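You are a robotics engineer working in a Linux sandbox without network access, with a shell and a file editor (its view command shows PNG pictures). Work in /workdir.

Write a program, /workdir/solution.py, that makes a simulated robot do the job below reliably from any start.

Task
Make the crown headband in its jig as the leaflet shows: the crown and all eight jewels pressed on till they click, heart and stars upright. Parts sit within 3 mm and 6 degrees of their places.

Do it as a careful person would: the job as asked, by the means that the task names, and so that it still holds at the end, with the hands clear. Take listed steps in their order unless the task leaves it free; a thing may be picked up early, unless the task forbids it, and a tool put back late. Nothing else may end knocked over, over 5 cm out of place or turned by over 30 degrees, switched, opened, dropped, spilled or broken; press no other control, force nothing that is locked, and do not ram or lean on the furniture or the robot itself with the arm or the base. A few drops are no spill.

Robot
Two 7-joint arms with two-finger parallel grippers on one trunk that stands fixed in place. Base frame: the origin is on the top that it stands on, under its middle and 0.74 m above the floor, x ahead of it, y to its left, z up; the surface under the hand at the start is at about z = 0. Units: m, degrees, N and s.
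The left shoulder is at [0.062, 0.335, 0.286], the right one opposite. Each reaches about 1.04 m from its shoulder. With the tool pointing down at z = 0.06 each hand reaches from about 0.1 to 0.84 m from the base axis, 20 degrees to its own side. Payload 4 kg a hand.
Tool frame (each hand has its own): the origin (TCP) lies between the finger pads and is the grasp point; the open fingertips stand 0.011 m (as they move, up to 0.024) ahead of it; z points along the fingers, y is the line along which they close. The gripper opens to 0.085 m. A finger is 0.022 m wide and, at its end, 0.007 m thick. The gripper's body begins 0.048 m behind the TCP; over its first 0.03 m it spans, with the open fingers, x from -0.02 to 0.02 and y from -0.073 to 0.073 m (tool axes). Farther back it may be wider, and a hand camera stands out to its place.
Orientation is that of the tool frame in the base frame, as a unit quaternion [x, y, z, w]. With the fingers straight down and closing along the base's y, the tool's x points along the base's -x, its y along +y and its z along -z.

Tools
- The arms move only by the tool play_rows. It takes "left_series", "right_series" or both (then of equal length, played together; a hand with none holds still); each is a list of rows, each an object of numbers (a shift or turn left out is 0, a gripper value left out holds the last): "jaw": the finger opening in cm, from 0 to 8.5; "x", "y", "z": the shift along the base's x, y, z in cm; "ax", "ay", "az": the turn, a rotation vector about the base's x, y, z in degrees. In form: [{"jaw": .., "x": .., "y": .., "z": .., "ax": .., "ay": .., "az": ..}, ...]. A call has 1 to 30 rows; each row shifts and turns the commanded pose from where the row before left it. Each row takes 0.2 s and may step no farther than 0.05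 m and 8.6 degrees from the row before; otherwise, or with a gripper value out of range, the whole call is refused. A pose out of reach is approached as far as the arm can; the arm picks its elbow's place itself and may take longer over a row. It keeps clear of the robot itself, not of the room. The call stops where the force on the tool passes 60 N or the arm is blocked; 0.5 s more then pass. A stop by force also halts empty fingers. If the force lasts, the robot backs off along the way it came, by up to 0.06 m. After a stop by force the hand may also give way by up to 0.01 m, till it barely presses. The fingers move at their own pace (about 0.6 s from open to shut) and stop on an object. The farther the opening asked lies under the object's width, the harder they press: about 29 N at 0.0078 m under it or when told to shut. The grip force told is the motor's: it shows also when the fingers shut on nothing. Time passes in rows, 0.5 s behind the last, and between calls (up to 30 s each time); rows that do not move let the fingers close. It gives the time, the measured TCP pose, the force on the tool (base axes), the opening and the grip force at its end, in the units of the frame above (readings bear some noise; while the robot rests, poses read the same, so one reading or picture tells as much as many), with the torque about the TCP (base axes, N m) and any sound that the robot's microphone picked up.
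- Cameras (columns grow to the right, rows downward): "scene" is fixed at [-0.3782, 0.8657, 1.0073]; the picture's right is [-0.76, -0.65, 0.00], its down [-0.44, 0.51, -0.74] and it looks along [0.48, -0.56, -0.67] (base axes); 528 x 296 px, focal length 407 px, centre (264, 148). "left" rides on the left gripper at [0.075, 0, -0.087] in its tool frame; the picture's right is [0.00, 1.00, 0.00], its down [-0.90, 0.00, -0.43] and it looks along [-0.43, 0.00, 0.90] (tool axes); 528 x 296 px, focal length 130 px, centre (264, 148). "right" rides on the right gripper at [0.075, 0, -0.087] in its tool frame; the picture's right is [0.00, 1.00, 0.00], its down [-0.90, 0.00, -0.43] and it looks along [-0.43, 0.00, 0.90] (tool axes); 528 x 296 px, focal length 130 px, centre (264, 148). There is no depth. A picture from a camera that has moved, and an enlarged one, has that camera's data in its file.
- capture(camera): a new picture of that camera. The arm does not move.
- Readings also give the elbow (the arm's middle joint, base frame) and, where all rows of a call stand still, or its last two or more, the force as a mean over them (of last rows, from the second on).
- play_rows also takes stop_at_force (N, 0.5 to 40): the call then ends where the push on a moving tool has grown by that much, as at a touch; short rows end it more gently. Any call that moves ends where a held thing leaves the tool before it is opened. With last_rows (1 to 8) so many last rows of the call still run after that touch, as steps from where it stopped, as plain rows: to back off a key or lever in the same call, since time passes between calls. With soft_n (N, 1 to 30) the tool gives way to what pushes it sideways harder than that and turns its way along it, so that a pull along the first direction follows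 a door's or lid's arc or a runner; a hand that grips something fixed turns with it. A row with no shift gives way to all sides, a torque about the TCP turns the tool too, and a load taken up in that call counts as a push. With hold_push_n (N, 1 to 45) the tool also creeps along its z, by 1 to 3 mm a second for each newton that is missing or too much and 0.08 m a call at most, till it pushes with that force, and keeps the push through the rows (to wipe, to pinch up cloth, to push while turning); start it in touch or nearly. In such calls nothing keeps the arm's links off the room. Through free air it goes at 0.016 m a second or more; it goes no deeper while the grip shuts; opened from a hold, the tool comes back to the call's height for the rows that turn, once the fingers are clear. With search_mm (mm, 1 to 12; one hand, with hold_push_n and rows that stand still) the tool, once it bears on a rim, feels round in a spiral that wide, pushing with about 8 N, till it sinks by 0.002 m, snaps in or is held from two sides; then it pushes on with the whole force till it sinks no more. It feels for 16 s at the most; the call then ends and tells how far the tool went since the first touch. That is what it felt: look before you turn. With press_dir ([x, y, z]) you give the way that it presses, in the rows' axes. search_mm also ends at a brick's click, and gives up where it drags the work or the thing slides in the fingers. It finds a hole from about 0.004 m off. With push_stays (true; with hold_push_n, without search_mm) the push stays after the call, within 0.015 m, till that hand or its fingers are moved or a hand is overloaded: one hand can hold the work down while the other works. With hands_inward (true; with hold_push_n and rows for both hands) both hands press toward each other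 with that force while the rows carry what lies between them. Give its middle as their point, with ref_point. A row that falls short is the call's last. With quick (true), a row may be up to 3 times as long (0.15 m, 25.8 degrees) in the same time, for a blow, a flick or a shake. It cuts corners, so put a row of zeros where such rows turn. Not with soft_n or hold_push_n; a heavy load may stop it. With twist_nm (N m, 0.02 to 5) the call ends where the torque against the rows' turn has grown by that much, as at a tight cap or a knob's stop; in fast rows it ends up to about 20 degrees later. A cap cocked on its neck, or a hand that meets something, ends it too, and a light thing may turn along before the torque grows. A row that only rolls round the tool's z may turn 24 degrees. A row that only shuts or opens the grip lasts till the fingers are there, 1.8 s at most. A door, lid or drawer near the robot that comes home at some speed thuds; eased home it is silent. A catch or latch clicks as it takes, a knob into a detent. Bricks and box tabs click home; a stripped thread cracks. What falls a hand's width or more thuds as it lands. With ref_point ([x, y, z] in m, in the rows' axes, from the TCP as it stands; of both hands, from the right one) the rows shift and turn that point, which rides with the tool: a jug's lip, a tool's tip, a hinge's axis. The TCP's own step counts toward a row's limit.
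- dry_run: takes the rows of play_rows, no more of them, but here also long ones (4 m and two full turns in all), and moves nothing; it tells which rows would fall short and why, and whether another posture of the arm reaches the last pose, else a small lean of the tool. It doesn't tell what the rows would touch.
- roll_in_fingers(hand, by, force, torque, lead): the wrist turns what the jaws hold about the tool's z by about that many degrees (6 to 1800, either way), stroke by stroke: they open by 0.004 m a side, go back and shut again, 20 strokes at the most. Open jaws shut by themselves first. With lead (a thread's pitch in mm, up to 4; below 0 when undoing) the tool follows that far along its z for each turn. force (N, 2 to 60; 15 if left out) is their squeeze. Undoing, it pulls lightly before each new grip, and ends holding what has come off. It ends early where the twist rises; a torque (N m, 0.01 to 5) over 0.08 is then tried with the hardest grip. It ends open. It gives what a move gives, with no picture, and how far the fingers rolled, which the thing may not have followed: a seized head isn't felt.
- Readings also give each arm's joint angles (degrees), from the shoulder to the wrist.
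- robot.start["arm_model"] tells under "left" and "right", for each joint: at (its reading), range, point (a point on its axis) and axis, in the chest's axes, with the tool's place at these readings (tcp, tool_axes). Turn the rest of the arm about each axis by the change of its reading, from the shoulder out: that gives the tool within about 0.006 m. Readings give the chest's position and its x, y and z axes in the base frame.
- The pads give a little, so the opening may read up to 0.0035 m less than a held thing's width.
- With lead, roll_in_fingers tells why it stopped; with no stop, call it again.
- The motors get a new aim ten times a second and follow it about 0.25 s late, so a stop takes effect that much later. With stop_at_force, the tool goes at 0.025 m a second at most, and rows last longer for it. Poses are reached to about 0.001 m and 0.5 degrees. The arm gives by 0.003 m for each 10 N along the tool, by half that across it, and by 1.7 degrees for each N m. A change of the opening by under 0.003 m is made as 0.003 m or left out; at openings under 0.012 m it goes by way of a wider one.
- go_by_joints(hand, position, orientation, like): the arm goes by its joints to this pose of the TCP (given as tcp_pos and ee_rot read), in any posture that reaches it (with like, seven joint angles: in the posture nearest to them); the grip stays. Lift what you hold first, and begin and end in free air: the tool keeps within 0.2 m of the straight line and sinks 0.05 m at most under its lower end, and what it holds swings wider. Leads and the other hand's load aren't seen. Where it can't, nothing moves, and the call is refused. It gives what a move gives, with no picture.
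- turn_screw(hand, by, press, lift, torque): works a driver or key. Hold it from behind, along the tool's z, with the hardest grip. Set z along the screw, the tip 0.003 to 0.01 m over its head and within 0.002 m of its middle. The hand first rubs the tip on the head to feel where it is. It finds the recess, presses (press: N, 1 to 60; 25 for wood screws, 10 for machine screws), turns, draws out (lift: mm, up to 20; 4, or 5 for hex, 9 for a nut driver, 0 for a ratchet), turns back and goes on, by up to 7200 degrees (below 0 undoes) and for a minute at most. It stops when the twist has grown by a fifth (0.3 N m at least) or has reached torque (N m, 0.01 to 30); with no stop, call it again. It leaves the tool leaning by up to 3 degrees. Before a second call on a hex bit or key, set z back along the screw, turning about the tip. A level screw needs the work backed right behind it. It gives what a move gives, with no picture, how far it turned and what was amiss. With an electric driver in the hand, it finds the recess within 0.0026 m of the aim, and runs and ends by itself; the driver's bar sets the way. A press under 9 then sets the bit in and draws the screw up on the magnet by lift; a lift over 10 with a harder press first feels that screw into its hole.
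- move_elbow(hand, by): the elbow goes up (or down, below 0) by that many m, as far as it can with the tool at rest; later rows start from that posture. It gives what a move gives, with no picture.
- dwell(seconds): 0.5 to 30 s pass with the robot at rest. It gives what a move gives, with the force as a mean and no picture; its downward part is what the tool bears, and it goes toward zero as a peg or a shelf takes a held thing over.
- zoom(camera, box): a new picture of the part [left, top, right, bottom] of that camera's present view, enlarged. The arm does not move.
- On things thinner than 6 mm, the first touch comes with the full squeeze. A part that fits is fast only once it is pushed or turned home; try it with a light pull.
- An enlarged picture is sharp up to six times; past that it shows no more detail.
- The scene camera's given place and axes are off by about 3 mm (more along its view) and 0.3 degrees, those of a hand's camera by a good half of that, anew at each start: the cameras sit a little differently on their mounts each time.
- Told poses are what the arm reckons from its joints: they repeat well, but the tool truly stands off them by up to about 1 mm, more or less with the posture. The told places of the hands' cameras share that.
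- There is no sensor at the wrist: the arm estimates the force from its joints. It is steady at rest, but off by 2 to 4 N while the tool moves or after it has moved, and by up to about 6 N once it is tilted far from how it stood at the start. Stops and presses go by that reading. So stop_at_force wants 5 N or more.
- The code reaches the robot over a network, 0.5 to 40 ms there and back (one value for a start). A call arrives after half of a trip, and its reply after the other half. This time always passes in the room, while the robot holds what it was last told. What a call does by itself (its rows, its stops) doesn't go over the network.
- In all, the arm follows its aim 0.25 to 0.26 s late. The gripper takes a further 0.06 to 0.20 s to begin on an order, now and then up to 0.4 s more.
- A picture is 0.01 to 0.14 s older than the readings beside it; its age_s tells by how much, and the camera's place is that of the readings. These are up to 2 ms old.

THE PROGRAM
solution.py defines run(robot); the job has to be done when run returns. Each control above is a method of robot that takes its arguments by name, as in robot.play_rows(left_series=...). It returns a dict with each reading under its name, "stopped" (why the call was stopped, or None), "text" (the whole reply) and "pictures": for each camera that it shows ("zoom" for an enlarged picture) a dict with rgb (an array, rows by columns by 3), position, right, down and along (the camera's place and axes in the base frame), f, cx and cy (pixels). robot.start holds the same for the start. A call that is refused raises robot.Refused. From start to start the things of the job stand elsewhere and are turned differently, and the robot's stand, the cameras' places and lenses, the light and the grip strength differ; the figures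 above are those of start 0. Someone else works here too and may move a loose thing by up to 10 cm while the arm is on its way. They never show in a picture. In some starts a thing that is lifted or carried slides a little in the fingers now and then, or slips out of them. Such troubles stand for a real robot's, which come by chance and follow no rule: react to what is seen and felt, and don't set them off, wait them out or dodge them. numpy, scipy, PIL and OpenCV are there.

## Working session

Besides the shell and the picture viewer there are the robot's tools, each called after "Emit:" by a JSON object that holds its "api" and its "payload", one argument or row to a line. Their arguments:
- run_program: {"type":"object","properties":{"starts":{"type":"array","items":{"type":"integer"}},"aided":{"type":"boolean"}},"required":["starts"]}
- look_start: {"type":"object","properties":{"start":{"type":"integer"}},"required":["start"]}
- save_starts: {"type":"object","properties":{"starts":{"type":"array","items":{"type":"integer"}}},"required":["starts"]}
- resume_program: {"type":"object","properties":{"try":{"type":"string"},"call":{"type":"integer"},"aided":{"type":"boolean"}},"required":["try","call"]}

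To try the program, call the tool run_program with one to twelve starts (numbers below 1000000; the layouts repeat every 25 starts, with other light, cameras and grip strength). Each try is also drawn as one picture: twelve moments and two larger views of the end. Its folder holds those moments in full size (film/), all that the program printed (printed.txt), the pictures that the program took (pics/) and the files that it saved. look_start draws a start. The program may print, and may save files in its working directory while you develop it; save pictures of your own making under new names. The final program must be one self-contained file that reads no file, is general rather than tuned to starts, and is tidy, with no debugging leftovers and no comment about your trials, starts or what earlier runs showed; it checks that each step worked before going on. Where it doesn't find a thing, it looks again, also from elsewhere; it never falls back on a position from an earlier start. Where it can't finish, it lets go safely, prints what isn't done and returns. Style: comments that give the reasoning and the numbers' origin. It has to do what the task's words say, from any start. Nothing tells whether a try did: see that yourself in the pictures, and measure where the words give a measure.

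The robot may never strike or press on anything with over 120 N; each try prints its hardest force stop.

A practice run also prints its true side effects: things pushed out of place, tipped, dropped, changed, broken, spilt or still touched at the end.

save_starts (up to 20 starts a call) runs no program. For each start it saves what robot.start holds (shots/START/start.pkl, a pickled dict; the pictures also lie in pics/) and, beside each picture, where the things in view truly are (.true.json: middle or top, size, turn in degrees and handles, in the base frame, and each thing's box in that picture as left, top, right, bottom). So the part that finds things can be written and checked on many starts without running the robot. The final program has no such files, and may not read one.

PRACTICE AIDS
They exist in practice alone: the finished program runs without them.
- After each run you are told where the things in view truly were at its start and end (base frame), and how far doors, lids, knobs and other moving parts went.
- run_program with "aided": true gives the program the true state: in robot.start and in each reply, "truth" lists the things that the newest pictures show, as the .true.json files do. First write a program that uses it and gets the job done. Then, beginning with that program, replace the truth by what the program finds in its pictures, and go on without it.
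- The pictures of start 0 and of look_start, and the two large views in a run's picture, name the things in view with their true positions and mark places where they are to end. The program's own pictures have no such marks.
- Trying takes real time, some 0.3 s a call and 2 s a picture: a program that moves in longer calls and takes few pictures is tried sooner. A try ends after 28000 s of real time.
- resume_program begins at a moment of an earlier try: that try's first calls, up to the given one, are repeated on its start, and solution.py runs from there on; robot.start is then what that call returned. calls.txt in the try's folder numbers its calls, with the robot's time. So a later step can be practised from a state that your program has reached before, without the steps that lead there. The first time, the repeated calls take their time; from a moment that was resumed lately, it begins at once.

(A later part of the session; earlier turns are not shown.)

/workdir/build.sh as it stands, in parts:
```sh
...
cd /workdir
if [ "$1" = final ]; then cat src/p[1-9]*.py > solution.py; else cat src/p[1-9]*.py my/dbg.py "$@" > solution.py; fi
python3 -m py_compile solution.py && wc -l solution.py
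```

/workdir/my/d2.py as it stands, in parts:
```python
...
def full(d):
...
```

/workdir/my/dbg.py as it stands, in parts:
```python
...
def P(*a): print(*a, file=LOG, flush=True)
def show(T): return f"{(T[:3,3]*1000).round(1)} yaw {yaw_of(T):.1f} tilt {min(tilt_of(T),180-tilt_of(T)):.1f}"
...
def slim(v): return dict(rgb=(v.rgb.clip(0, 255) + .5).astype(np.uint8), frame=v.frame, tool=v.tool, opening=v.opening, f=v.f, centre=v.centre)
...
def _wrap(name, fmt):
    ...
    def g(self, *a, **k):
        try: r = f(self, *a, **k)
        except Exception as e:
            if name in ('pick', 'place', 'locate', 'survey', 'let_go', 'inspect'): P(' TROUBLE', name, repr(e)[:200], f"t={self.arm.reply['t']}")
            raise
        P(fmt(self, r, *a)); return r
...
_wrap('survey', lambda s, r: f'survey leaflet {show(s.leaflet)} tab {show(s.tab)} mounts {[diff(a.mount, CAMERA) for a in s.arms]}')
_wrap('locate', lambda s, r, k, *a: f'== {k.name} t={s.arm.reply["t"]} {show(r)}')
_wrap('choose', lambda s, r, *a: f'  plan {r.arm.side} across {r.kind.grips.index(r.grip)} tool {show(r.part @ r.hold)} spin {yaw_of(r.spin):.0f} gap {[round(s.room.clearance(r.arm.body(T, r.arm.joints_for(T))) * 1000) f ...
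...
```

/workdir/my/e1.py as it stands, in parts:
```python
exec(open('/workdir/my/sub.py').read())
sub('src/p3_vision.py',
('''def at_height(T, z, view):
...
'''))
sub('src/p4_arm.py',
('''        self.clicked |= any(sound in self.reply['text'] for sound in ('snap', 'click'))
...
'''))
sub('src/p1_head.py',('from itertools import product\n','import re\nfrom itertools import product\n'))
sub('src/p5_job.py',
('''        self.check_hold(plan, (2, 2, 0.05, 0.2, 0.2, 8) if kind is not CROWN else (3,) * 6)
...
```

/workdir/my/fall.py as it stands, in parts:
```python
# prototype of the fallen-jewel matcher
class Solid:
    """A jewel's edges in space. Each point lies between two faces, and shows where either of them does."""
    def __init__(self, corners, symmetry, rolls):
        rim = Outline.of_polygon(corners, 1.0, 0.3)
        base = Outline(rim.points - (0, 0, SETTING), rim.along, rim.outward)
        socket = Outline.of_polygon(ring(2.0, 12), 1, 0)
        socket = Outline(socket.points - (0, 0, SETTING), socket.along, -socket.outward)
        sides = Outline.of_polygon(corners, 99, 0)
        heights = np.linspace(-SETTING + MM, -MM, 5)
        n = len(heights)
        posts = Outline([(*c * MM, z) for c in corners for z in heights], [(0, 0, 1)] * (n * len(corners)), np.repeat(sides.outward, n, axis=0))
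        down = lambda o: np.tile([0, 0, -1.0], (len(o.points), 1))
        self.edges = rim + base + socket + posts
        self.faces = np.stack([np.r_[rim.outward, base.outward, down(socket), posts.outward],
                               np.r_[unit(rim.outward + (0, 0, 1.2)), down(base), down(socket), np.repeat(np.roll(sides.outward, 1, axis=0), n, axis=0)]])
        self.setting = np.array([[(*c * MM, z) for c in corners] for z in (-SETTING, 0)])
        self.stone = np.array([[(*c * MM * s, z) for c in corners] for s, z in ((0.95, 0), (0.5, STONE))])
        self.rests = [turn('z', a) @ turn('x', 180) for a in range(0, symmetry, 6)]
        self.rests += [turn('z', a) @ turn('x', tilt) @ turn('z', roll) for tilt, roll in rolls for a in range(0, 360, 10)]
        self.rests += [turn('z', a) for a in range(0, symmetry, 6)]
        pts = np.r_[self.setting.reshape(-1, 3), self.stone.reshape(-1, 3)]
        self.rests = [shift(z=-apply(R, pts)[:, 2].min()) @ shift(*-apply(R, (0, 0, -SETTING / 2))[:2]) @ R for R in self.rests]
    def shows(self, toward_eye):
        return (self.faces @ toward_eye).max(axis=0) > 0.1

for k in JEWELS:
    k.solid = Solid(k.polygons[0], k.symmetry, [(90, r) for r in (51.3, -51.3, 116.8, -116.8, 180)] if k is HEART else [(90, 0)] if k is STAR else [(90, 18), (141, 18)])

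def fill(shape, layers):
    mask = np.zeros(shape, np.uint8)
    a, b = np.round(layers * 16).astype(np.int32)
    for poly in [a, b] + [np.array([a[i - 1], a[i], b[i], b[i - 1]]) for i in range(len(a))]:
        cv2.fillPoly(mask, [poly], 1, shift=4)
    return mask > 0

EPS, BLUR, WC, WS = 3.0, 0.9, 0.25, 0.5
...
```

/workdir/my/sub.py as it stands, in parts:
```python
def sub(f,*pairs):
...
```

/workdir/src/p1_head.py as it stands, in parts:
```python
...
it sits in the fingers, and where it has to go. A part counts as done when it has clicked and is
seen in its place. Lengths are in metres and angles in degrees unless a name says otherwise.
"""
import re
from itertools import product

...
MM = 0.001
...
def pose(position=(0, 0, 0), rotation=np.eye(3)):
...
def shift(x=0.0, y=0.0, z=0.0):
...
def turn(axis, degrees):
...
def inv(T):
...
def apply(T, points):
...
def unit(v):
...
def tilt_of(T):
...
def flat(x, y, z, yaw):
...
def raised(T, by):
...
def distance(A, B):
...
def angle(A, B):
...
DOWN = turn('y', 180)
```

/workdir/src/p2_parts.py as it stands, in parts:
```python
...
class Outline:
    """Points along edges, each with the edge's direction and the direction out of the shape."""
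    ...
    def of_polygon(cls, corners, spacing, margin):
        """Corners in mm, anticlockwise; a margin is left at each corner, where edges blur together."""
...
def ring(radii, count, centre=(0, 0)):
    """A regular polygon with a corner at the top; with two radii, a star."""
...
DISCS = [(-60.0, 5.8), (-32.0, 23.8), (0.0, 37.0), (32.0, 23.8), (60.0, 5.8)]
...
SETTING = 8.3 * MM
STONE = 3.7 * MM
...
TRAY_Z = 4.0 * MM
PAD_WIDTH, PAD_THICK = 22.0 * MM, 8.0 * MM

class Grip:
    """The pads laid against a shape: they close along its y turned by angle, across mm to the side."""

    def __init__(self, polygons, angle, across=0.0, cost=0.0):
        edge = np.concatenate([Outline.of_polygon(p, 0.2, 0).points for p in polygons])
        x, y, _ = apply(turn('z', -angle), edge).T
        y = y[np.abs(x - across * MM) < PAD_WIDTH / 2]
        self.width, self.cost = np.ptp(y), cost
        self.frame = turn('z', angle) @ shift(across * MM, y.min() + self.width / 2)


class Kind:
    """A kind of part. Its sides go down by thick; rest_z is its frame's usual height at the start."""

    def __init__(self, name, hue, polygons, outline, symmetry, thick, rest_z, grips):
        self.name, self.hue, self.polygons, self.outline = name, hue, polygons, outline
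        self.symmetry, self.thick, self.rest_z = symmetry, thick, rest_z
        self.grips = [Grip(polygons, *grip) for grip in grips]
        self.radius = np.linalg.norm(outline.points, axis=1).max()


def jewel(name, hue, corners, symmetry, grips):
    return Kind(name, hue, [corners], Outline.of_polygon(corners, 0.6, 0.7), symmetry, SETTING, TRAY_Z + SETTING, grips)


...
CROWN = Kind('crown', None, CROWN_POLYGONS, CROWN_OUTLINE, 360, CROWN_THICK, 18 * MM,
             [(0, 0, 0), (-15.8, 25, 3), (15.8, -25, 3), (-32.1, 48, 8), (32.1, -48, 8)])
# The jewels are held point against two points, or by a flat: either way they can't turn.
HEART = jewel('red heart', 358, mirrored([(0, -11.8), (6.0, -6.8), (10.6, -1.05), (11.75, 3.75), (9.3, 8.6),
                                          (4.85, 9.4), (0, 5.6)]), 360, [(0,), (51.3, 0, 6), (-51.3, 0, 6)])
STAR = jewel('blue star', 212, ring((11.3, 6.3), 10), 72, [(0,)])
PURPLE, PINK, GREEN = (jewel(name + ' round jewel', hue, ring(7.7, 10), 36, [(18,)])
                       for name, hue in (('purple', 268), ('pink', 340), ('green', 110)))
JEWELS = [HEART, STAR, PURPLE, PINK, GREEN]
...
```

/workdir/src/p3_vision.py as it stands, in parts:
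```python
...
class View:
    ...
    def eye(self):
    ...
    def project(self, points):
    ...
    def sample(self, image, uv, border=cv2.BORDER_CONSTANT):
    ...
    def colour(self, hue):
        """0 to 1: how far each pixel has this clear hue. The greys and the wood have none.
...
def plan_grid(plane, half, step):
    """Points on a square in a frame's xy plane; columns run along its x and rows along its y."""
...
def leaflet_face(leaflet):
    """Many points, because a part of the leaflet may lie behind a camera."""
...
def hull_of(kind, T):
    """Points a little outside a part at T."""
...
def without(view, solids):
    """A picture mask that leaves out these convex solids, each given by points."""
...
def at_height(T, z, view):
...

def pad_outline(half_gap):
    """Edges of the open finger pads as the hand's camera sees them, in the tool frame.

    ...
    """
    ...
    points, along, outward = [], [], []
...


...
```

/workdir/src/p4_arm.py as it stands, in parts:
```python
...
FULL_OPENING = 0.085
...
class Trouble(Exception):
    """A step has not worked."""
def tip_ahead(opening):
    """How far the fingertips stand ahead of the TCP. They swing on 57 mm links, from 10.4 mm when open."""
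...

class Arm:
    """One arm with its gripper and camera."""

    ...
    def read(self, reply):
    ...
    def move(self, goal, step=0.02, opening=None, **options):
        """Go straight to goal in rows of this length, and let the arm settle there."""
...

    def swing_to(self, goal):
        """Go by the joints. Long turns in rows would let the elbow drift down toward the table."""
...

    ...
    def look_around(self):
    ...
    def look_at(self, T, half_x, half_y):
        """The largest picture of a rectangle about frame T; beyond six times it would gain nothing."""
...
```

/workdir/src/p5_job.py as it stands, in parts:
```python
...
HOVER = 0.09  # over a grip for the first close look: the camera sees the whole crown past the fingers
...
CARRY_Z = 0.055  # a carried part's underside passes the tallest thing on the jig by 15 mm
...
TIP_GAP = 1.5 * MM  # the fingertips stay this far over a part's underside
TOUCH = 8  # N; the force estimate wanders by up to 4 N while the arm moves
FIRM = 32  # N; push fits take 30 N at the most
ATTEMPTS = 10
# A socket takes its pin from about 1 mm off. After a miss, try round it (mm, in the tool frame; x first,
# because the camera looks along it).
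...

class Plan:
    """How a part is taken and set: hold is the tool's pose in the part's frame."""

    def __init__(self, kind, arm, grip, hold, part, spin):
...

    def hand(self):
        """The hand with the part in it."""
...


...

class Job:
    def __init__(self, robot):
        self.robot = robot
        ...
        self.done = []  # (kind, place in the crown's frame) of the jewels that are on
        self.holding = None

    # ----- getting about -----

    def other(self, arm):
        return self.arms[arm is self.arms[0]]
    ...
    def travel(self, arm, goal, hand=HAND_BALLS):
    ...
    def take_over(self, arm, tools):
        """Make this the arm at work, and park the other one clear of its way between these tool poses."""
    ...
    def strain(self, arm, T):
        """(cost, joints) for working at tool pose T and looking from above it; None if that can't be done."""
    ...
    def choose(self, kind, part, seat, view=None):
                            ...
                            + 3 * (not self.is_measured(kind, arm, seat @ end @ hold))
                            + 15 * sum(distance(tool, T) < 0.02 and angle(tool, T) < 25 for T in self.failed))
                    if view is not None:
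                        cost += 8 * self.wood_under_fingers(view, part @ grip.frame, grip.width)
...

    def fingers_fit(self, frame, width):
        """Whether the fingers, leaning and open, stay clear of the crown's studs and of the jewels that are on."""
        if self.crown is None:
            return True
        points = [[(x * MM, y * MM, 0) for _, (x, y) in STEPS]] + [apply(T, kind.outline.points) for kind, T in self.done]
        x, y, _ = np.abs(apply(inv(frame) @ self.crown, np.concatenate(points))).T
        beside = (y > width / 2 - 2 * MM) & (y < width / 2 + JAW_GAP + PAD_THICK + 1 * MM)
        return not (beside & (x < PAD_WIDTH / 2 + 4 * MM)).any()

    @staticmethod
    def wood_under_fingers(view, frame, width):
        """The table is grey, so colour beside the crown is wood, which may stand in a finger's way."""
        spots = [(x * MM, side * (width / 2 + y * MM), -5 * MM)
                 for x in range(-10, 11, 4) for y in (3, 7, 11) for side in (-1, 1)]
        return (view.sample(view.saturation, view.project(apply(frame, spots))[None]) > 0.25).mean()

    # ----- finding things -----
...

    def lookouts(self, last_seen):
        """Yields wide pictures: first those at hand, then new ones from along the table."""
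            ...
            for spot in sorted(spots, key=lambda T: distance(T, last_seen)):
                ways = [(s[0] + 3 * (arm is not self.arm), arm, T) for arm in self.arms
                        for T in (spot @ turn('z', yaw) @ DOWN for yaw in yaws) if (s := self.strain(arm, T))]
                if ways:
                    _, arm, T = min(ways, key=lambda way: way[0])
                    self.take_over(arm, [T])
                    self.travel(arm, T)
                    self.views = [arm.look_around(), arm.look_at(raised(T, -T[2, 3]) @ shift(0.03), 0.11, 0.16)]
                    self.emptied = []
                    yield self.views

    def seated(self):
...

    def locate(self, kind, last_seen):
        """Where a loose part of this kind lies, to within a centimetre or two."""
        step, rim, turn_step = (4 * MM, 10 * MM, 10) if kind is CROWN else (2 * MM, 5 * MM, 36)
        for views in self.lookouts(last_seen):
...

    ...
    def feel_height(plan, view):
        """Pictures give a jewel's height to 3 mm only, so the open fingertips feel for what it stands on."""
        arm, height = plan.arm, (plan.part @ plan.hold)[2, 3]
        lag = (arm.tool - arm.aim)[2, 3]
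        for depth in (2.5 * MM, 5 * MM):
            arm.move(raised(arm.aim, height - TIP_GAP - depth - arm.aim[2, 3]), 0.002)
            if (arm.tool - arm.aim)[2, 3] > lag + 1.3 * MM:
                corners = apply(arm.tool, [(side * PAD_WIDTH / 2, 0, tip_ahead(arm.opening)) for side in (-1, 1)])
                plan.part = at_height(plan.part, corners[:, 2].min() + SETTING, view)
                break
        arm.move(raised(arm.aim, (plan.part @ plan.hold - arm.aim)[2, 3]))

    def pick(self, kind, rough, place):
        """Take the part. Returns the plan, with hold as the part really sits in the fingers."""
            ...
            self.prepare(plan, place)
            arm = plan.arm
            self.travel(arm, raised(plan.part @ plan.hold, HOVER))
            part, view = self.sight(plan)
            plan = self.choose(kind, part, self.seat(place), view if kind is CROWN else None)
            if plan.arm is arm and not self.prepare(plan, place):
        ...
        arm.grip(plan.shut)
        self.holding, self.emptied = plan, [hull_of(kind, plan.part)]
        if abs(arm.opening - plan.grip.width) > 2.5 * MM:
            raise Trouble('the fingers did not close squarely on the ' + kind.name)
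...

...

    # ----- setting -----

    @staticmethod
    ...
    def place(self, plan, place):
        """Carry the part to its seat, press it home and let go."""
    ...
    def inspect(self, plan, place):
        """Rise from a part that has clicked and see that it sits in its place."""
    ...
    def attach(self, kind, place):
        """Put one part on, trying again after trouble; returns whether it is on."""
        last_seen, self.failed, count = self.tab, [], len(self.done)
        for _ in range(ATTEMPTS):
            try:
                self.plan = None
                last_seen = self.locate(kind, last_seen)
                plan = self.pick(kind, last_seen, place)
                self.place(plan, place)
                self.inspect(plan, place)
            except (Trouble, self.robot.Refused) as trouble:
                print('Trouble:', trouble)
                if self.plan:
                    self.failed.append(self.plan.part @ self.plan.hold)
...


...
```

View /workdir/pics/b.png

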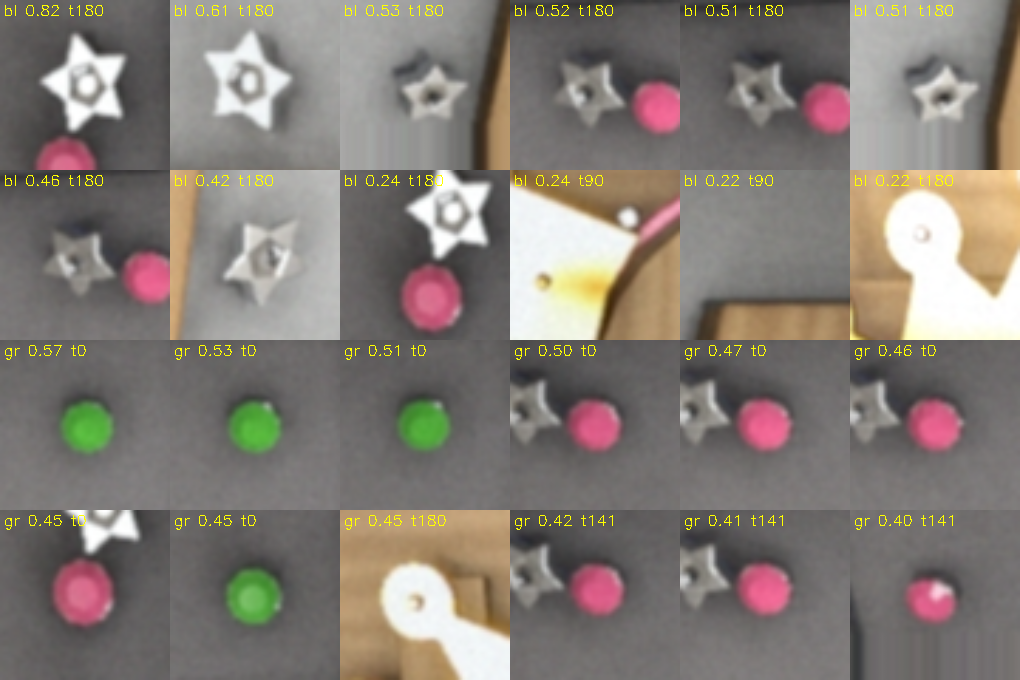

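```bash
cd /workdir && cp -r src src_v24 && cat > my/e2.py <<'EOF'
exec(open('/workdir/my/sub.py').read())
sub('src/p1_head.py',('from itertools import product','from itertools import chain, product'),
('''seen in its place. Lengths''','''seen in its place. A jewel that slips out and falls over is searched for by its edges and tipped
upright on the tray. Lengths'''),
(''' are in metres and angles in degrees unless a name says otherwise.''',''' are in metres and angles in degrees unless noted.'''))
sub('src/p2_parts.py',
('''PAD_WIDTH, PAD_THICK = 22.0 * MM, 8.0 * MM

''','''PAD_WIDTH, PAD_THICK = 22.0 * MM, 8.0 * MM


'''),
('''class Kind:
    """A kind of part. Its sides go down by thick; rest_z is its frame's usual height at the start."""

    def __init__(self, name, hue, polygons, outline, symmetry, thick, rest_z, grips):
        self.name, self.hue, self.polygons, self.outline = name, hue, polygons, outline
''','''class Solid:
    """A jewel in space, about the middle of its setting, to know it by when it lies any way up.

    postures: each (tilt, turn about its own axis) in which it can rest, besides upright and upside down.
    """

    def __init__(self, corners, symmetry, postures):
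        def layer(scale, z):
            return np.c_[corners * scale * MM, np.full(len(corners), z)]

        half, down = SETTING / 2, np.array([0, 0, -1.0])
        self.setting = np.array([layer(1, -half), layer(1, half)])
        self.stone = np.array([layer(0.95, half), layer(0.5, half + STONE)])
        rim, socket = Outline.of_polygon(corners, 1, 0.3), Outline.of_polygon(ring(2, 12), 1, 0)
        sides = Outline.of_polygon(corners, np.inf, 0).outward
        # Points on its edges: place, direction, and the normals of the two faces that meet there.
        edges = [(rim.points - half * down, rim.along, rim.outward, unit(rim.outward - down)),
                 (rim.points + half * down, rim.along, rim.outward, down),
                 (socket.points + half * down, socket.along, down, down)]
        edges += [(layer(1, z * half), down, sides, np.roll(sides, 1, axis=0)) for z in np.linspace(-0.75, 0.75, 5)]
        self.points, self.along, *self.faces = np.concatenate([np.broadcast_arrays(*e) for e in edges], axis=1)
        self.rests = [turn('z', a) @ turn('x', tilt) for tilt in (0, 180) for a in range(0, symmetry, 6)]
        self.rests += [turn('z', a) @ turn('x', tilt) @ turn('z', b) for tilt, b in postures for a in range(0, 360, 10)]

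    def height(self, T):
        """How far the middle is over the ground when the jewel is turned like T."""
        return -(np.r_[self.setting, self.stone] @ T[2, :3]).min()


class Kind:
    """A kind of part. Its sides go down by thick; rest_z is its frame's usual height at the start."""

    def __init__(self, name, hue, polygons, outline, symmetry, thick, rest_z, grips, solid=None):
        self.name, self.hue, self.polygons, self.outline, self.solid = name, hue, polygons, outline, solid
'''),
('''def jewel(name, hue, corners, symmetry, grips):
    return Kind(name, hue, [corners], Outline.of_polygon(corners, 0.6, 0.7), symmetry, SETTING, TRAY_Z + SETTING, grips)
''','''def jewel(name, hue, corners, symmetry, grips, postures):
    return Kind(name, hue, [corners], Outline.of_polygon(corners, 0.6, 0.7), symmetry, SETTING, TRAY_Z + SETTING, grips,
                Solid(corners, symmetry, postures))
'''),
('''# The jewels are held point against two points, or by a flat: either way they can't turn.
''','''# The jewels are held point against two points, or by a flat: either way they can't turn.
# They can rest on each side that lies under their middle, and a round one on a facet too.
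'''),
('''(4.85, 9.4), (0, 5.6)]), 360, [(0,), (51.3, 0, 6), (-51.3, 0, 6)])
STAR = jewel('blue star', 212, ring((11.3, 6.3), 10), 72, [(0,)])
PURPLE, PINK, GREEN = (jewel(name + ' round jewel', hue, ring(7.7, 10), 36, [(18,)])
''','''(4.85, 9.4), (0, 5.6)]), 360, [(0,), (51.3, 0, 6), (-51.3, 0, 6)],
              [(90, side) for side in (51.3, -51.3, 116.8, -116.8, 180)])
STAR = jewel('blue star', 212, ring((11.3, 6.3), 10), 72, [(0,)], [(90, 0)])
PURPLE, PINK, GREEN = (jewel(name + ' round jewel', hue, ring(7.7, 10), 36, [(18,)], [(90, 18), (141, 18)])
'''))
sub('src/p3_vision.py',
('''def pad_outline(half_gap):''','''def silhouette(layers, size):
    """The mask of a solid between two polygons, which are given in pixels."""
    mask, (a, b) = np.zeros((size, size), np.uint8), np.round(layers * 16).astype(np.int32)
    for face in [a, b] + [np.array([a[i - 1], a[i], b[i], b[i - 1]]) for i in range(len(a))]:
        cv2.fillPoly(mask, [face], 1, shift=4)
    return mask > 0


def match_solid(view, kind, guess, spread, ignored=()):
    """The best (score, pose) of a jewel within spread of the guess and at its height, lying any way up.

    Upside down it shows no colour, so the score is mostly how well the picture's edges run along
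    its own: 0.4 to 0.7 on a jewel, and under 0.3 on the jig, its bolts and the tray.
    """
    solid, step, reach = kind.solid, 0.4 * MM, 40
    sight = guess[:3, 3] - view.eye
    far, right = np.linalg.norm(sight), unit(np.cross(view.frame[:3, 1], sight))
    plane = pose(guess[:3, 3], np.c_[right, np.cross(sight / far, right), sight / far])
    uv = view.project(plan_grid(plane, spread + reach * step, step))
    patch = view.sample(view.rgb, uv, cv2.BORDER_REPLICATE)
    gradient = sum(way * ndimage.gaussian_filter(patch, (0.8, 0.8, 0), order=order)
                   for way, order in ((1, (0, 1, 0)), (1j, (1, 0, 0))))
    # Squaring doubles a direction's angle, so it no longer matters which side of an edge is the lighter.
    edges = (gradient ** 2).mean(axis=2) / ((np.abs(gradient) ** 2).mean(axis=2) + 3 ** 2)
    edges = ndimage.gaussian_filter(edges * view.sample(without(view, ignored), uv), 0.9)
    hues = {other: view.sample(view.colour(other.hue).astype(np.float32), uv) for other in JEWELS}
    coloured = np.max(list(hues.values()), axis=0)
    maps = [m.astype(np.float32) for m in (edges.real, edges.imag, 0.75 * hues[kind] - 0.5 * coloured - 0.15, -0.5 * coloured)]
    found = []
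    for rest in solid.rests:
        T = inv(plane) @ pose(guess[:3, 3]) @ rest

        def pixels(points):
            p = apply(T, points)
            return reach + p[..., :2] * far / (far + p[..., 2:]) / step

        shown = np.max(np.dot(solid.faces, -T[2, :3]), axis=0) > 0.1
        at = pixels(solid.points[shown])
        along = (pixels(solid.points[shown] + MM * solid.along[shown]) - at) @ (1, 1j)
        kernel = np.zeros((2 * reach + 1,) * 2, complex)
        np.add.at(kernel, tuple(np.round(at[:, ::-1]).astype(int).T), -along ** 2 / (np.abs(along) + 1e-9) / np.abs(along).sum())
        stone, setting = (silhouette(pixels(layers), len(kernel)) for layers in (solid.stone, solid.setting))
        stone, setting = (stone, setting & ~stone) if T[2, 2] < 0 else (stone & ~setting, setting)
        kernels = [kernel.real, kernel.imag] + [mask / (mask.sum() + 60) for mask in (stone, setting)]  # a sliver counts less
        scores = sum(cv2.filter2D(m, -1, k.astype(np.float32)) for m, k in zip(maps, kernels))[reach:-reach, reach:-reach]
        row, col = np.subtract(np.unravel_index(scores.argmax(), scores.shape), len(scores) // 2)
        found.append((float(scores.max()), pose(apply(plane, (col * step, row * step, 0))) @ rest))
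    score, T = max(found, key=lambda f: f[0])
    return score, at_height(T, guess[2, 3], view)


def crossing(sightings):
    """The point nearest to the lines of sight to these (pose, view)."""
    sights = [unit(T[:3, 3] - view.eye) for T, view in sightings]
    across = [np.eye(3) - np.outer(sight, sight) for sight in sights]
    return np.linalg.solve(sum(across), sum(a @ view.eye for a, (_, view) in zip(across, sightings)))


def pad_outline(half_gap):'''))
sub('src/p4_arm.py',
('''class Arm:
''','''def lowest_corner(tool, opening):
    return apply(tool, [(side * PAD_WIDTH / 2, 0, tip_ahead(opening)) for side in (-1, 1)])[:, 2].min()


class Arm:
'''),
('''    def swing_to(self, goal):''','''    def touch_down(self, height, depths):
        """Sink to these depths under a height till the tool is held up, then ease off; False if it never is."""
        lag = (self.tool - self.aim)[2, 3]
        for depth in depths:
            self.move(raised(self.aim, height - depth * MM - self.aim[2, 3]), 0.002)
            # A lag of 1.3 mm is a push of about 3 N, and more than the joints' sticking gives.
            if (self.tool - self.aim)[2, 3] > lag + 1.3 * MM:
                return True
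        return False

    def swing_to(self, goal):'''),
(" till the tool is held up, then ease off; False"," (mm) till the tool is held up; False"))
sub('src/p5_job.py',
('ATTEMPTS = 10\n','ATTEMPTS = 12\n'),
('''

class Plan:''','''# The tool's leans as it takes a fallen jewel and as it sets it down. Toward its camera it may lean by
# 30 degrees, away from it by 58, and still pass over what lies on the tray.
TIPPINGS = [(-30, 58), (-15, 45), (0, 55), (25, -30)]


class Plan:'''),
('''class Job:
''','''def tool_on_fallen(grip, height, first, last):
    """The tool's pose in a level frame in a fallen jewel's middle, this high over the ground, for a tipping.

    The very tips take it, as near to the corner that will end lowest as the ground allows.
    """
    depth, lean = 1.2 * MM, np.radians(abs(first))
    beside = min(5 * MM, (height - 0.8 * MM - depth * np.cos(lean)) / (np.sin(lean) + 1e-6) - PAD_WIDTH / 2)
    return grip.frame @ turn('y', first) @ shift(-np.sign(last) * beside, 0, -depth) @ DOWN @ shift(z=-tip_ahead(grip.width))


class Job:
'''),
('''        self.holding = None

    # ----- getting about''','''        self.holding = None
        self.vacant = []  # the places on the tray that jewels were taken from
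        self.lost = {}  # by kind: where a jewel last left the fingers without clicking

    # ----- getting about'''),
('''                            + 15 * sum(distance(tool, T) < 0.02 and angle(tool, T) < 25 for T in self.failed))
''','''                            + self.penalty(tool))
'''),
('''    def fingers_fit(self, frame, width):''','''    def penalty(self, tool):
        return 15 * sum(distance(tool, T) < 0.02 and angle(tool, T) < 25 for T in self.failed)

    def fingers_fit(self, frame, width):'''),
('''    def lookouts(self, last_seen):''','''    def look_from(self, spot, yaws, leans=(0,)):
        """Bring a hand to this spot, pointing down, at the easiest of these turns; False if neither gets there."""
        ways = [(s[0] + 3 * (arm is not self.arm) + abs(lean) + np.abs(s[1] - arm.joints).sum() / 160, arm, T)
                for arm, yaw, lean in product(self.arms, yaws, leans)
                if (s := self.strain(arm, T := spot @ turn('z', yaw) @ turn('y', lean) @ DOWN))]
        for _, arm, T in sorted(ways, key=lambda way: way[0])[:3]:
            try:
                self.take_over(arm, [T])
                self.travel(arm, T)
                return True
            except (Trouble, self.robot.Refused) as trouble:
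                print('Trouble:', trouble)
        return False

    def lookouts(self, last_seen):'''),
('''                ways = [(s[0] + 3 * (arm is not self.arm), arm, T) for arm in self.arms
                        for T in (spot @ turn('z', yaw) @ DOWN for yaw in yaws) if (s := self.strain(arm, T))]
                if ways:
                    _, arm, T = min(ways, key=lambda way: way[0])
                    self.take_over(arm, [T])
                    self.travel(arm, T)
                    self.views = [arm.look_around(), arm.look_at(raised(T, -T[2, 3]) @ shift(0.03), 0.11, 0.16)]
''','''                if self.look_from(spot, yaws):
                    below = raised(self.arm.aim, -spot[2, 3]) @ shift(0.03)
                    self.views = [self.arm.look_around(), self.arm.look_at(below, 0.11, 0.16)]
'''),
('''    def locate(self, kind, last_seen):
        """Where a loose part of this kind lies, to within a centimetre or two."""
''','''    def search_by_colour(self, kind, last_seen):
        """Yields where a loose part of this kind seems to lie, to within a centimetre or two."""
'''),
('''                    return T
        raise Trouble('no %s is to be seen' % kind.name)
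''','''                    yield T
                    break

    def match_fallen(self, kind, guess, spread):
        """(score, pose, view) from a new picture. The crown's discs with their studs look like settings."""
        discs = [hull_of(GREEN, self.crown @ shift(x * MM, y * MM)) for x, y in DISCS]
        view = self.arm.look_at(guess, spread + 0.015, spread + 0.015)
        return *match_solid(view, kind, guess, spread, [leaflet_face(self.leaflet)] + self.seated() + discs), view

    def search_by_edges(self, kind):
        """Yields where a lost jewel seems to lie. It bounces, so the search goes 0.2 m round, square by square."""
        middle = shift(*self.lost[kind][:2, 3], kind.rest_z)
        squares = [middle @ shift(0.08 * i, 0.08 * j) for i, j in product(range(-2, 3), repeat=2) if abs(i * j) < 4]
        squares.sort(key=lambda T: distance(T, middle))

        def in_view(square):
            x, y, z = (inv(self.arm.tool) @ square)[:3, 3]
            return z > 0.14 and -0.08 < x < 0.15 and abs(y) < 0.2

        while squares:
            square = squares.pop(next((i for i, T in enumerate(squares) if in_view(T)), 0))
            if in_view(square) or self.look_from(raised(square, 0.17), range(0, 360, 30), (0, -15, 15)):
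                score, T, _ = self.match_fallen(kind, square, 0.042)
                if score > 0.3:
                    yield T

    def locate(self, kind, last_seen, again):
        """A loose part's rough pose, or None. For a jewel that has fallen over, also the picture of it."""
        if kind not in self.lost:
            return next(self.search_by_colour(kind, last_seen), None), None
        searches = [self.search_by_colour(kind, last_seen), self.search_by_edges(kind)]
        for rough in chain(*searches[::-1] if again else searches):
            if self.look_from(shift(*rough[:2, 3], 0.03 + HOVER), range(0, 360, 30), (0, -15, 15)):
                score, T, view = self.match_fallen(kind, rough, 0.025)
                if score > 0.35:
                    return T, view if tilt_of(T) > 45 else None
        return None, None
'''),
('''        arm, height = plan.arm, (plan.part @ plan.hold)[2, 3]
        lag = (arm.tool - arm.aim)[2, 3]
        for depth in (2.5 * MM, 5 * MM):
            arm.move(raised(arm.aim, height - TIP_GAP - depth - arm.aim[2, 3]), 0.002)
            if (arm.tool - arm.aim)[2, 3] > lag + 1.3 * MM:
                corners = apply(arm.tool, [(side * PAD_WIDTH / 2, 0, tip_ahead(arm.opening)) for side in (-1, 1)])
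                plan.part = at_height(plan.part, corners[:, 2].min() + SETTING, view)
                break
''','''        arm = plan.arm
        if arm.touch_down((plan.part @ plan.hold)[2, 3] - TIP_GAP, (2.5, 5)):
            plan.part = at_height(plan.part, lowest_corner(arm.tool, arm.opening) + SETTING, view)
'''),
('''        self.holding, self.emptied = plan, [hull_of(kind, plan.part)]
''','''        self.holding, self.emptied, self.gripped = plan, [hull_of(kind, plan.part)], True
        if kind is not CROWN and kind not in self.lost:
            self.vacant.append(plan.part @ shift(z=-SETTING))
'''),
('''        self.holding = None
        self.vacant''','''        self.holding, self.gripped = None, False  # the plan of the part in the fingers; whether this attempt took one
        self.vacant'''),
('''    # ----- setting -----
''','''    # ----- standing a fallen jewel up -----

    def choose_tipping(self, kind, part, view):
        """A plan to take a fallen jewel, and the tool's pose in which to set it down, further upright, on the tray.

        From its side, a jewel tips onto its base after a turn of 35 degrees; 55 are wanted.
        One that is upside down is first turned by 88 degrees, onto its side.
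        """
        if tilt_of(part) > 170:
            frames = [part @ turn('z', a + grip.angle) @ turn('y', 180) for grip in kind.grips
                      for a in range(0, 360, kind.symmetry)]
            frames, wanted = [(T @ turn('z', flip), sense) for T in frames for flip in (0, 180) for sense in (1, -1)], 88
        else:
            level = flat(*part[:3, 3], np.degrees(np.arctan2(*-part[1::-1, 2])))  # the stone points along its -x
            frames, wanted = [(level, 1), (level @ turn('z', 180), -1)], 55
        best, lowest = None, np.inf
        for arm, (first, last) in product(self.arms, TIPPINGS):
            # The leaning hand is low over the table, so it stays on the side away from the jig.
            spots = [flat(*spot[:3, 3], yaw) @ turn('y', last) for spot in self.vacant for yaw in range(0, 360, 15)]
            downs = [(*s, spot) for spot in spots if spot[:2, 2] @ unit((self.tab - spot)[:2, 3]) < 0.2
                     and (s := self.strain(arm, spot @ DOWN @ shift(z=-0.03)))]
            for frame, sense in frames:
                outline = cv2.convexHull(np.float32(apply(inv(frame) @ part, kind.solid.setting)[..., :2].reshape(-1, 2) / MM))
                grip = Grip([outline[:, 0]], 0)
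                hold = tool_on_fallen(grip, kind.solid.height(part), first, last)
                take = self.strain(arm, frame @ hold)
                if not (downs and take and np.sign(last) == sense and self.fingers_fit(frame, grip.width)):
                    continue
                cost, spot = min(((c + np.abs(joints - take[1]).sum() / 80, spot) for c, joints, spot in downs), key=lambda d: d[0])
                cost += (take[0] + 0.5 * abs(wanted - abs(last - first)) + self.penalty(frame @ hold)
                         + 20 * self.clutter(view, frame @ grip.frame, grip.width))
                if cost < lowest:
                    best, lowest = (Plan(kind, arm, grip, hold, frame, None), spot @ turn('y', -first) @ hold), cost
        if best is None:
            raise Trouble('neither arm can take the fallen ' + kind.name)
        self.plan = best[0]
        return best

    @staticmethod
    def clutter(view, frame, width):
        """The share of the ground under the open fingers that doesn't look like the rest of it."""
        colours = view.sample(view.rgb, view.project(under_fingers(frame, width))[None])[0]
        return (np.abs(colours - np.median(colours, axis=0)).max(axis=1) > 30).mean()

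    def tip_up(self, kind, part, view):
        """Take a fallen jewel with a leaning hand and set it on the tray with the hand leaning the other way."""
        plan, down = self.choose_tipping(kind, part, view)
        arm, height = plan.arm, kind.solid.height(part)
        self.take_over(arm, [plan.part @ plan.hold, down])
        self.travel(arm, raised(plan.part @ plan.hold, 0.05))
        score, seen, second = self.match_fallen(kind, part, 0.025)
        if score < 0.3:
            raise Trouble('the fallen %s was not made out' % kind.name)
        # It may lie on the table, the tray, the jig or the crown: two lines of sight tell which, and touch the rest.
        plan.part[:3, 3] = seen[:3, 3]
        plan.part = at_height(plan.part, np.clip(crossing([(part, view), (seen, second)])[2], height, 0.03 + height), second)
        goal = plan.part @ plan.hold
        goal = raised(goal, plan.part[2, 3] - height - lowest_corner(goal, plan.open))  # the tips on the ground
        arm.move(raised(goal, 0.025), opening=plan.open)
        if not arm.move(raised(goal, 5 * MM), 0.005, stop_at_force=TOUCH):
            raise Trouble('something is in the way of the hand at the fallen ' + kind.name)
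        if arm.touch_down(goal[2, 3], np.arange(-2.5, 10, 2.5)):
            plan.part = at_height(plan.part, lowest_corner(arm.tool, arm.opening) + height, second)
        arm.move(raised(arm.aim, (plan.part @ plan.hold - arm.aim)[2, 3] + 1 * MM))
        arm.move(plan.part @ plan.hold, 0.003, stop_at_force=TOUCH)
        arm.grip(plan.shut)
        self.holding, self.gripped, plan.held_at = plan, True, arm.opening
        if abs(arm.opening - plan.grip.width) > 4 * MM:
            raise Trouble('the fingers did not close on the fallen ' + kind.name)
        arm.move(raised(arm.aim, CARRY_Z + 0.01), 0.01)
        # Whichever is lower will meet the tray: the jewel or a corner of the fingertips.
        middle = down @ inv(plan.hold)
        lowest = min(middle[2, 3] - kind.solid.height(middle @ inv(plan.part) @ part), lowest_corner(down, plan.grip.width))
        down = raised(down, middle[2, 3] - lowest)
        self.travel(arm, raised(down, CARRY_Z), plan.hand())
        arm.move(raised(down, 5 * MM), 0.008, stop_at_force=TOUCH)
        arm.touch_down(down[2, 3], np.arange(-1.5, 7, 1.5))
        arm.move(raised(arm.aim, (arm.tool - arm.aim)[2, 3]))
        arm.grip(plan.open)
        self.holding, self.views, self.lost[kind] = None, [], arm.tool
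        arm.move(raised(arm.aim, CARRY_Z), 0.006)
        arm.grip(FULL_OPENING)

    # ----- setting -----
'''),
('''        spots = [(x * MM, side * (width / 2 + y * MM), -5 * MM)
                 for x in range(-10, 11, 4) for y in (3, 7, 11) for side in (-1, 1)]
        return (view.sample(view.saturation, view.project(apply(frame, spots))[None]) > 0.25).mean()
''','''        return (view.sample(view.saturation, view.project(under_fingers(frame, width))[None]) > 0.25).mean()
'''),
('''def tool_on_fallen(''','''def under_fingers(frame, width):
    """Points where the open fingers will come down beside a grip."""
    return apply(frame, [(x * MM, side * (width / 2 + y * MM), -5 * MM)
                         for x in range(-10, 11, 4) for y in (3, 7, 11) for side in (-1, 1)])


def tool_on_fallen('''),
('''        last_seen, self.failed, count = self.tab, [], len(self.done)
        for _ in range(ATTEMPTS):
            try:
                self.plan = None
                last_seen = self.locate(kind, last_seen)
                plan = self.pick(kind, last_seen, place)
                self.place(plan, place)
                self.inspect(plan, place)
            except (Trouble, self.robot.Refused) as trouble:
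                print('Trouble:', trouble)
''','''        last_seen, self.failed, count, searches = self.tab, [], len(self.done), 0
        for attempt in range(ATTEMPTS):
            self.plan, self.gripped = None, False
            try:
                part, fallen = self.locate(kind, last_seen, attempt > 0)
                if part is None:
                    searches += 1
                    raise Trouble('no %s is to be seen' % kind.name)
                last_seen = part
                if fallen:
                    self.tip_up(kind, part, fallen)
                else:
                    plan = self.pick(kind, part, place)
                    self.place(plan, place)
                    self.inspect(plan, place)
            except (Trouble, self.robot.Refused) as trouble:
                print('Trouble:', trouble)
                if self.gripped and kind is not CROWN:
                    self.lost[kind] = self.arm.tool
'''),
('''                return True
        return False


def run''','''                return True
            if searches == 2:
                break
        return False


def run'''))
sub('src/p2_parts.py',('self.width, self.cost = np.ptp(y), cost','self.angle, self.width, self.cost = angle, np.ptp(y), cost'))
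sub('my/dbg.py',
('''_wrap('locate', lambda s, r, k, *a: f'== {k.name} t={s.arm.reply["t"]} {show(r)}')''',
'''_wrap('locate', lambda s, r, k, *a: f'== {k.name} t={s.arm.reply["t"]} {None if r[0] is None else show(r[0])} {"FALLEN" if r[1] else ""}')
_wrap('choose_tipping', lambda s, r, *a: f'  tipping {r[0].arm.side} w {r[0].grip.width*1000:.1f} take {show(r[0].part @ r[0].hold)} down {show(r[1])}')
_wrap('tip_up', lambda s, r, *a: f'  tipped part {show(s.plan.part)} held {s.plan.held_at*1000:.1f} t={s.arm.reply["t"]}')
_ms = match_solid
def match_solid(view, kind, guess, spread, *a):
    s, T = _ms(view, kind, guess, spread, *a); P(f'   solid#{len(FITS)} {s:.2f} {(T[:3,3]*1000).round(1)} tilt {tilt_of(T):.0f} spread {spread}')
    FITS.append(('solid', kind.name, [slim(view)], guess, spread, a, T, s)); return s, T'''),
("'survey', 'let_go', 'inspect')","'survey', 'let_go', 'inspect', 'tip_up')"))
EOF
python3 my/e2.py && ./build.sh && cat my/h.py my/hh.sh
```

```text
1677 solution.py
# offline planning harness
import glob,pickle,sys,time,os
exec(''.join(open(f).read() for f in sorted(glob.glob('/workdir/src/p[1-5]*.py'))))
from PIL import Image
exec(open('/workdir/my/truth.py').read())
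np.set_printoptions(suppress=True,linewidth=200,precision=2)
class R: pass
def mv(self,goal,*a,**k):
    self.aim=self.tool=goal; q=self.joints_for(goal)
    if q is None: STAT['unreach']=STAT.get('unreach',0)+1
    else: self.joints=q
    return True
Arm.move=mv; Arm.swing_to=mv
_route=Job.route
def route(self,arm,goal,balls):
    st=_route(self,arm,goal,balls); js=[arm.joints if st[0] is arm.aim else arm.joints_for(st[0])]+[arm.joints_for(T) for T in st[1:]]
    path=[arm.tool_at(q) for a,b in zip(js,js[1:]) for q in np.linspace(a,b,40)]
    g=min(self.room.clearance(arm.body(arm.tool_at(q),q,balls)) for a,b in zip(js,js[1:]) for q in np.linspace(a,b,40)); STAT['gap']=min(STAT.get('gap',1),g)
    if len(st)>2: STAT['detour']=STAT.get('detour',0)+1
    if balls is not HAND_BALLS: STAT['carry']=max(STAT.get('carry',0),max(T[2,3] for T in path))
    o=self.arms[arm is self.arms[0]]
    def pts(a,q):
        L=a.links(q); e=apply(L[2],a.points[3]); w=apply(a.tool_at(q),(0,0,-WRIST_TO_TCP)); t=a.tool_at(q)
        return np.r_[np.linspace(a.shoulder,e,8)[2:],np.linspace(e,w,8),apply(t,HAND_BALLS[:,:3])]
    po=pts(o,o.joints); STAT['arms']=min(STAT.get('arms',1),min(np.linalg.norm(pts(arm,q)[:,None]-po,axis=2).min() for a,b in zip(js,js[1:]) for q in np.linspace(a,b,10)))
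    return st
Job.route=route
def sim(n,rng=None):
    global STAT; STAT={}
    r=R(); r.start=pickle.load(open(f'/workdir/shots/{n}/start.pkl','rb')); j=Job(r); T=truth(n)
    j.tab=true_tab(n); j.leaflet=true_leaf(n); j.room=Room(j.tab,j.leaflet,j.arms)
    for a in j.arms: a.move(shift(.275,np.copysign(.17,a.shoulder[1]),HIGH)@DOWN)
    crown=tp(T['gold crown'][0],.018) if 'gold crown' in T else flat(.094,-.122,.018,70)
    tray=tp(T['jewel tray'][0]) if 'jewel tray' in T else flat(.161,-.143,0,-85)
    offs=[(0,0),(-.05,.05),(.05,-.05),(0,.05),(.05,0),(-.05,0),(.05,.05),(-.05,-.05)]; out=[]
    def jit(P):
        if rng is None: return P
        for _ in range(100):
            a=rng.uniform(0,6.28); Q=shift(*(rng.uniform(.03,.1)*np.array([np.cos(a),np.sin(a)])))@P@turn('z',rng.uniform(-180,180))
            x,y=(inv(j.tab)@Q)[:2,3]
            if j.room.clearance(np.array([[*Q[:3,3],.07 if P is crown else .015]]))>0 and (abs(x)>(.14 if P is crown else .09) or y>.12) and y>-.25: return Q
        return P
    for k,(kind,xy) in enumerate([(CROWN,None)]+STEPS):
        place=None if xy is None else shift(xy[0]*MM,xy[1]*MM,SETTING)
        part=jit(crown if xy is None else tray@flat(*offs[k-1],kind.rest_z,25+(k>1)*17*k))
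        try:
            seat=j.seat(place); p=j.choose(kind,part,seat); a=p.arm; tool=seat@p.spin@p.hold
            j.take_over(a,[p.part@p.hold,tool])
            if not j.is_measured(kind,a,tool): j.travel(a,raised(tool,HOVER)); j.measured_from=(a,tool)
            j.travel(a,raised(p.part@p.hold,HOVER)); a.move(p.part@p.hold); under=kind.thick+(.007 if kind is CROWN else 0)
            a.move(raised(a.aim,max(.02,CARRY_Z+under-p.part[2,3]))); j.travel(a,raised(tool,CARRY_Z+under-seat[2,3]),p.hand()); a.move(raised(tool,HOVER))
            out.append(f"{a.side[0]}{kind.grips.index(p.grip)}/{180-tilt_of(tool):.0f}/{min(j.room.clearance(a.body(X,a.joints_for(X))) for X in (p.part@p.hold,tool))*1000:.0f}")
        except Trouble as e: out.append('!'+str(e)[:9]+str((part[:2,3]*1000).round()))
        if place is None: j.crown=seat
        else: j.done.append((kind,place))
    print(n,*out,{k:round(float(v),3) for k,v in STAT.items()},flush=True)
if __name__=='__main__':
    seed=int(sys.argv[1])
    for n in (map(int,sys.argv[2:]) if sys.argv[2:] else range(25)): sim(n,np.random.default_rng(seed*100+n) if seed else None)
export OMP_NUM_THREADS=1; cd /workdir; (python3 my/h.py $1 $(seq 0 12) > /tmp/h0 2>&1 & python3 my/h.py $1 $(seq 13 24) > /tmp/h1 2>&1; wait); cat /tmp/h0 /tmp/h1
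```

```bash
cd /workdir && ls && wc -l src/* && cat src/p1.py
```

```text
__pycache__
build.sh
my
pics
runs
shots
solution.py
src
src_v24
start0
   91 src/p1_head.py
  181 src/p2_parts.py
  435 src/p3_vision.py
  192 src/p4_arm.py
  695 src/p5_job.py
 1594 totalcat: src/p1.py: No such file or directory
```

```bash
cd /workdir && cat src/p2.py
```

```text
cat: src/p2.py: No such file or directory
```

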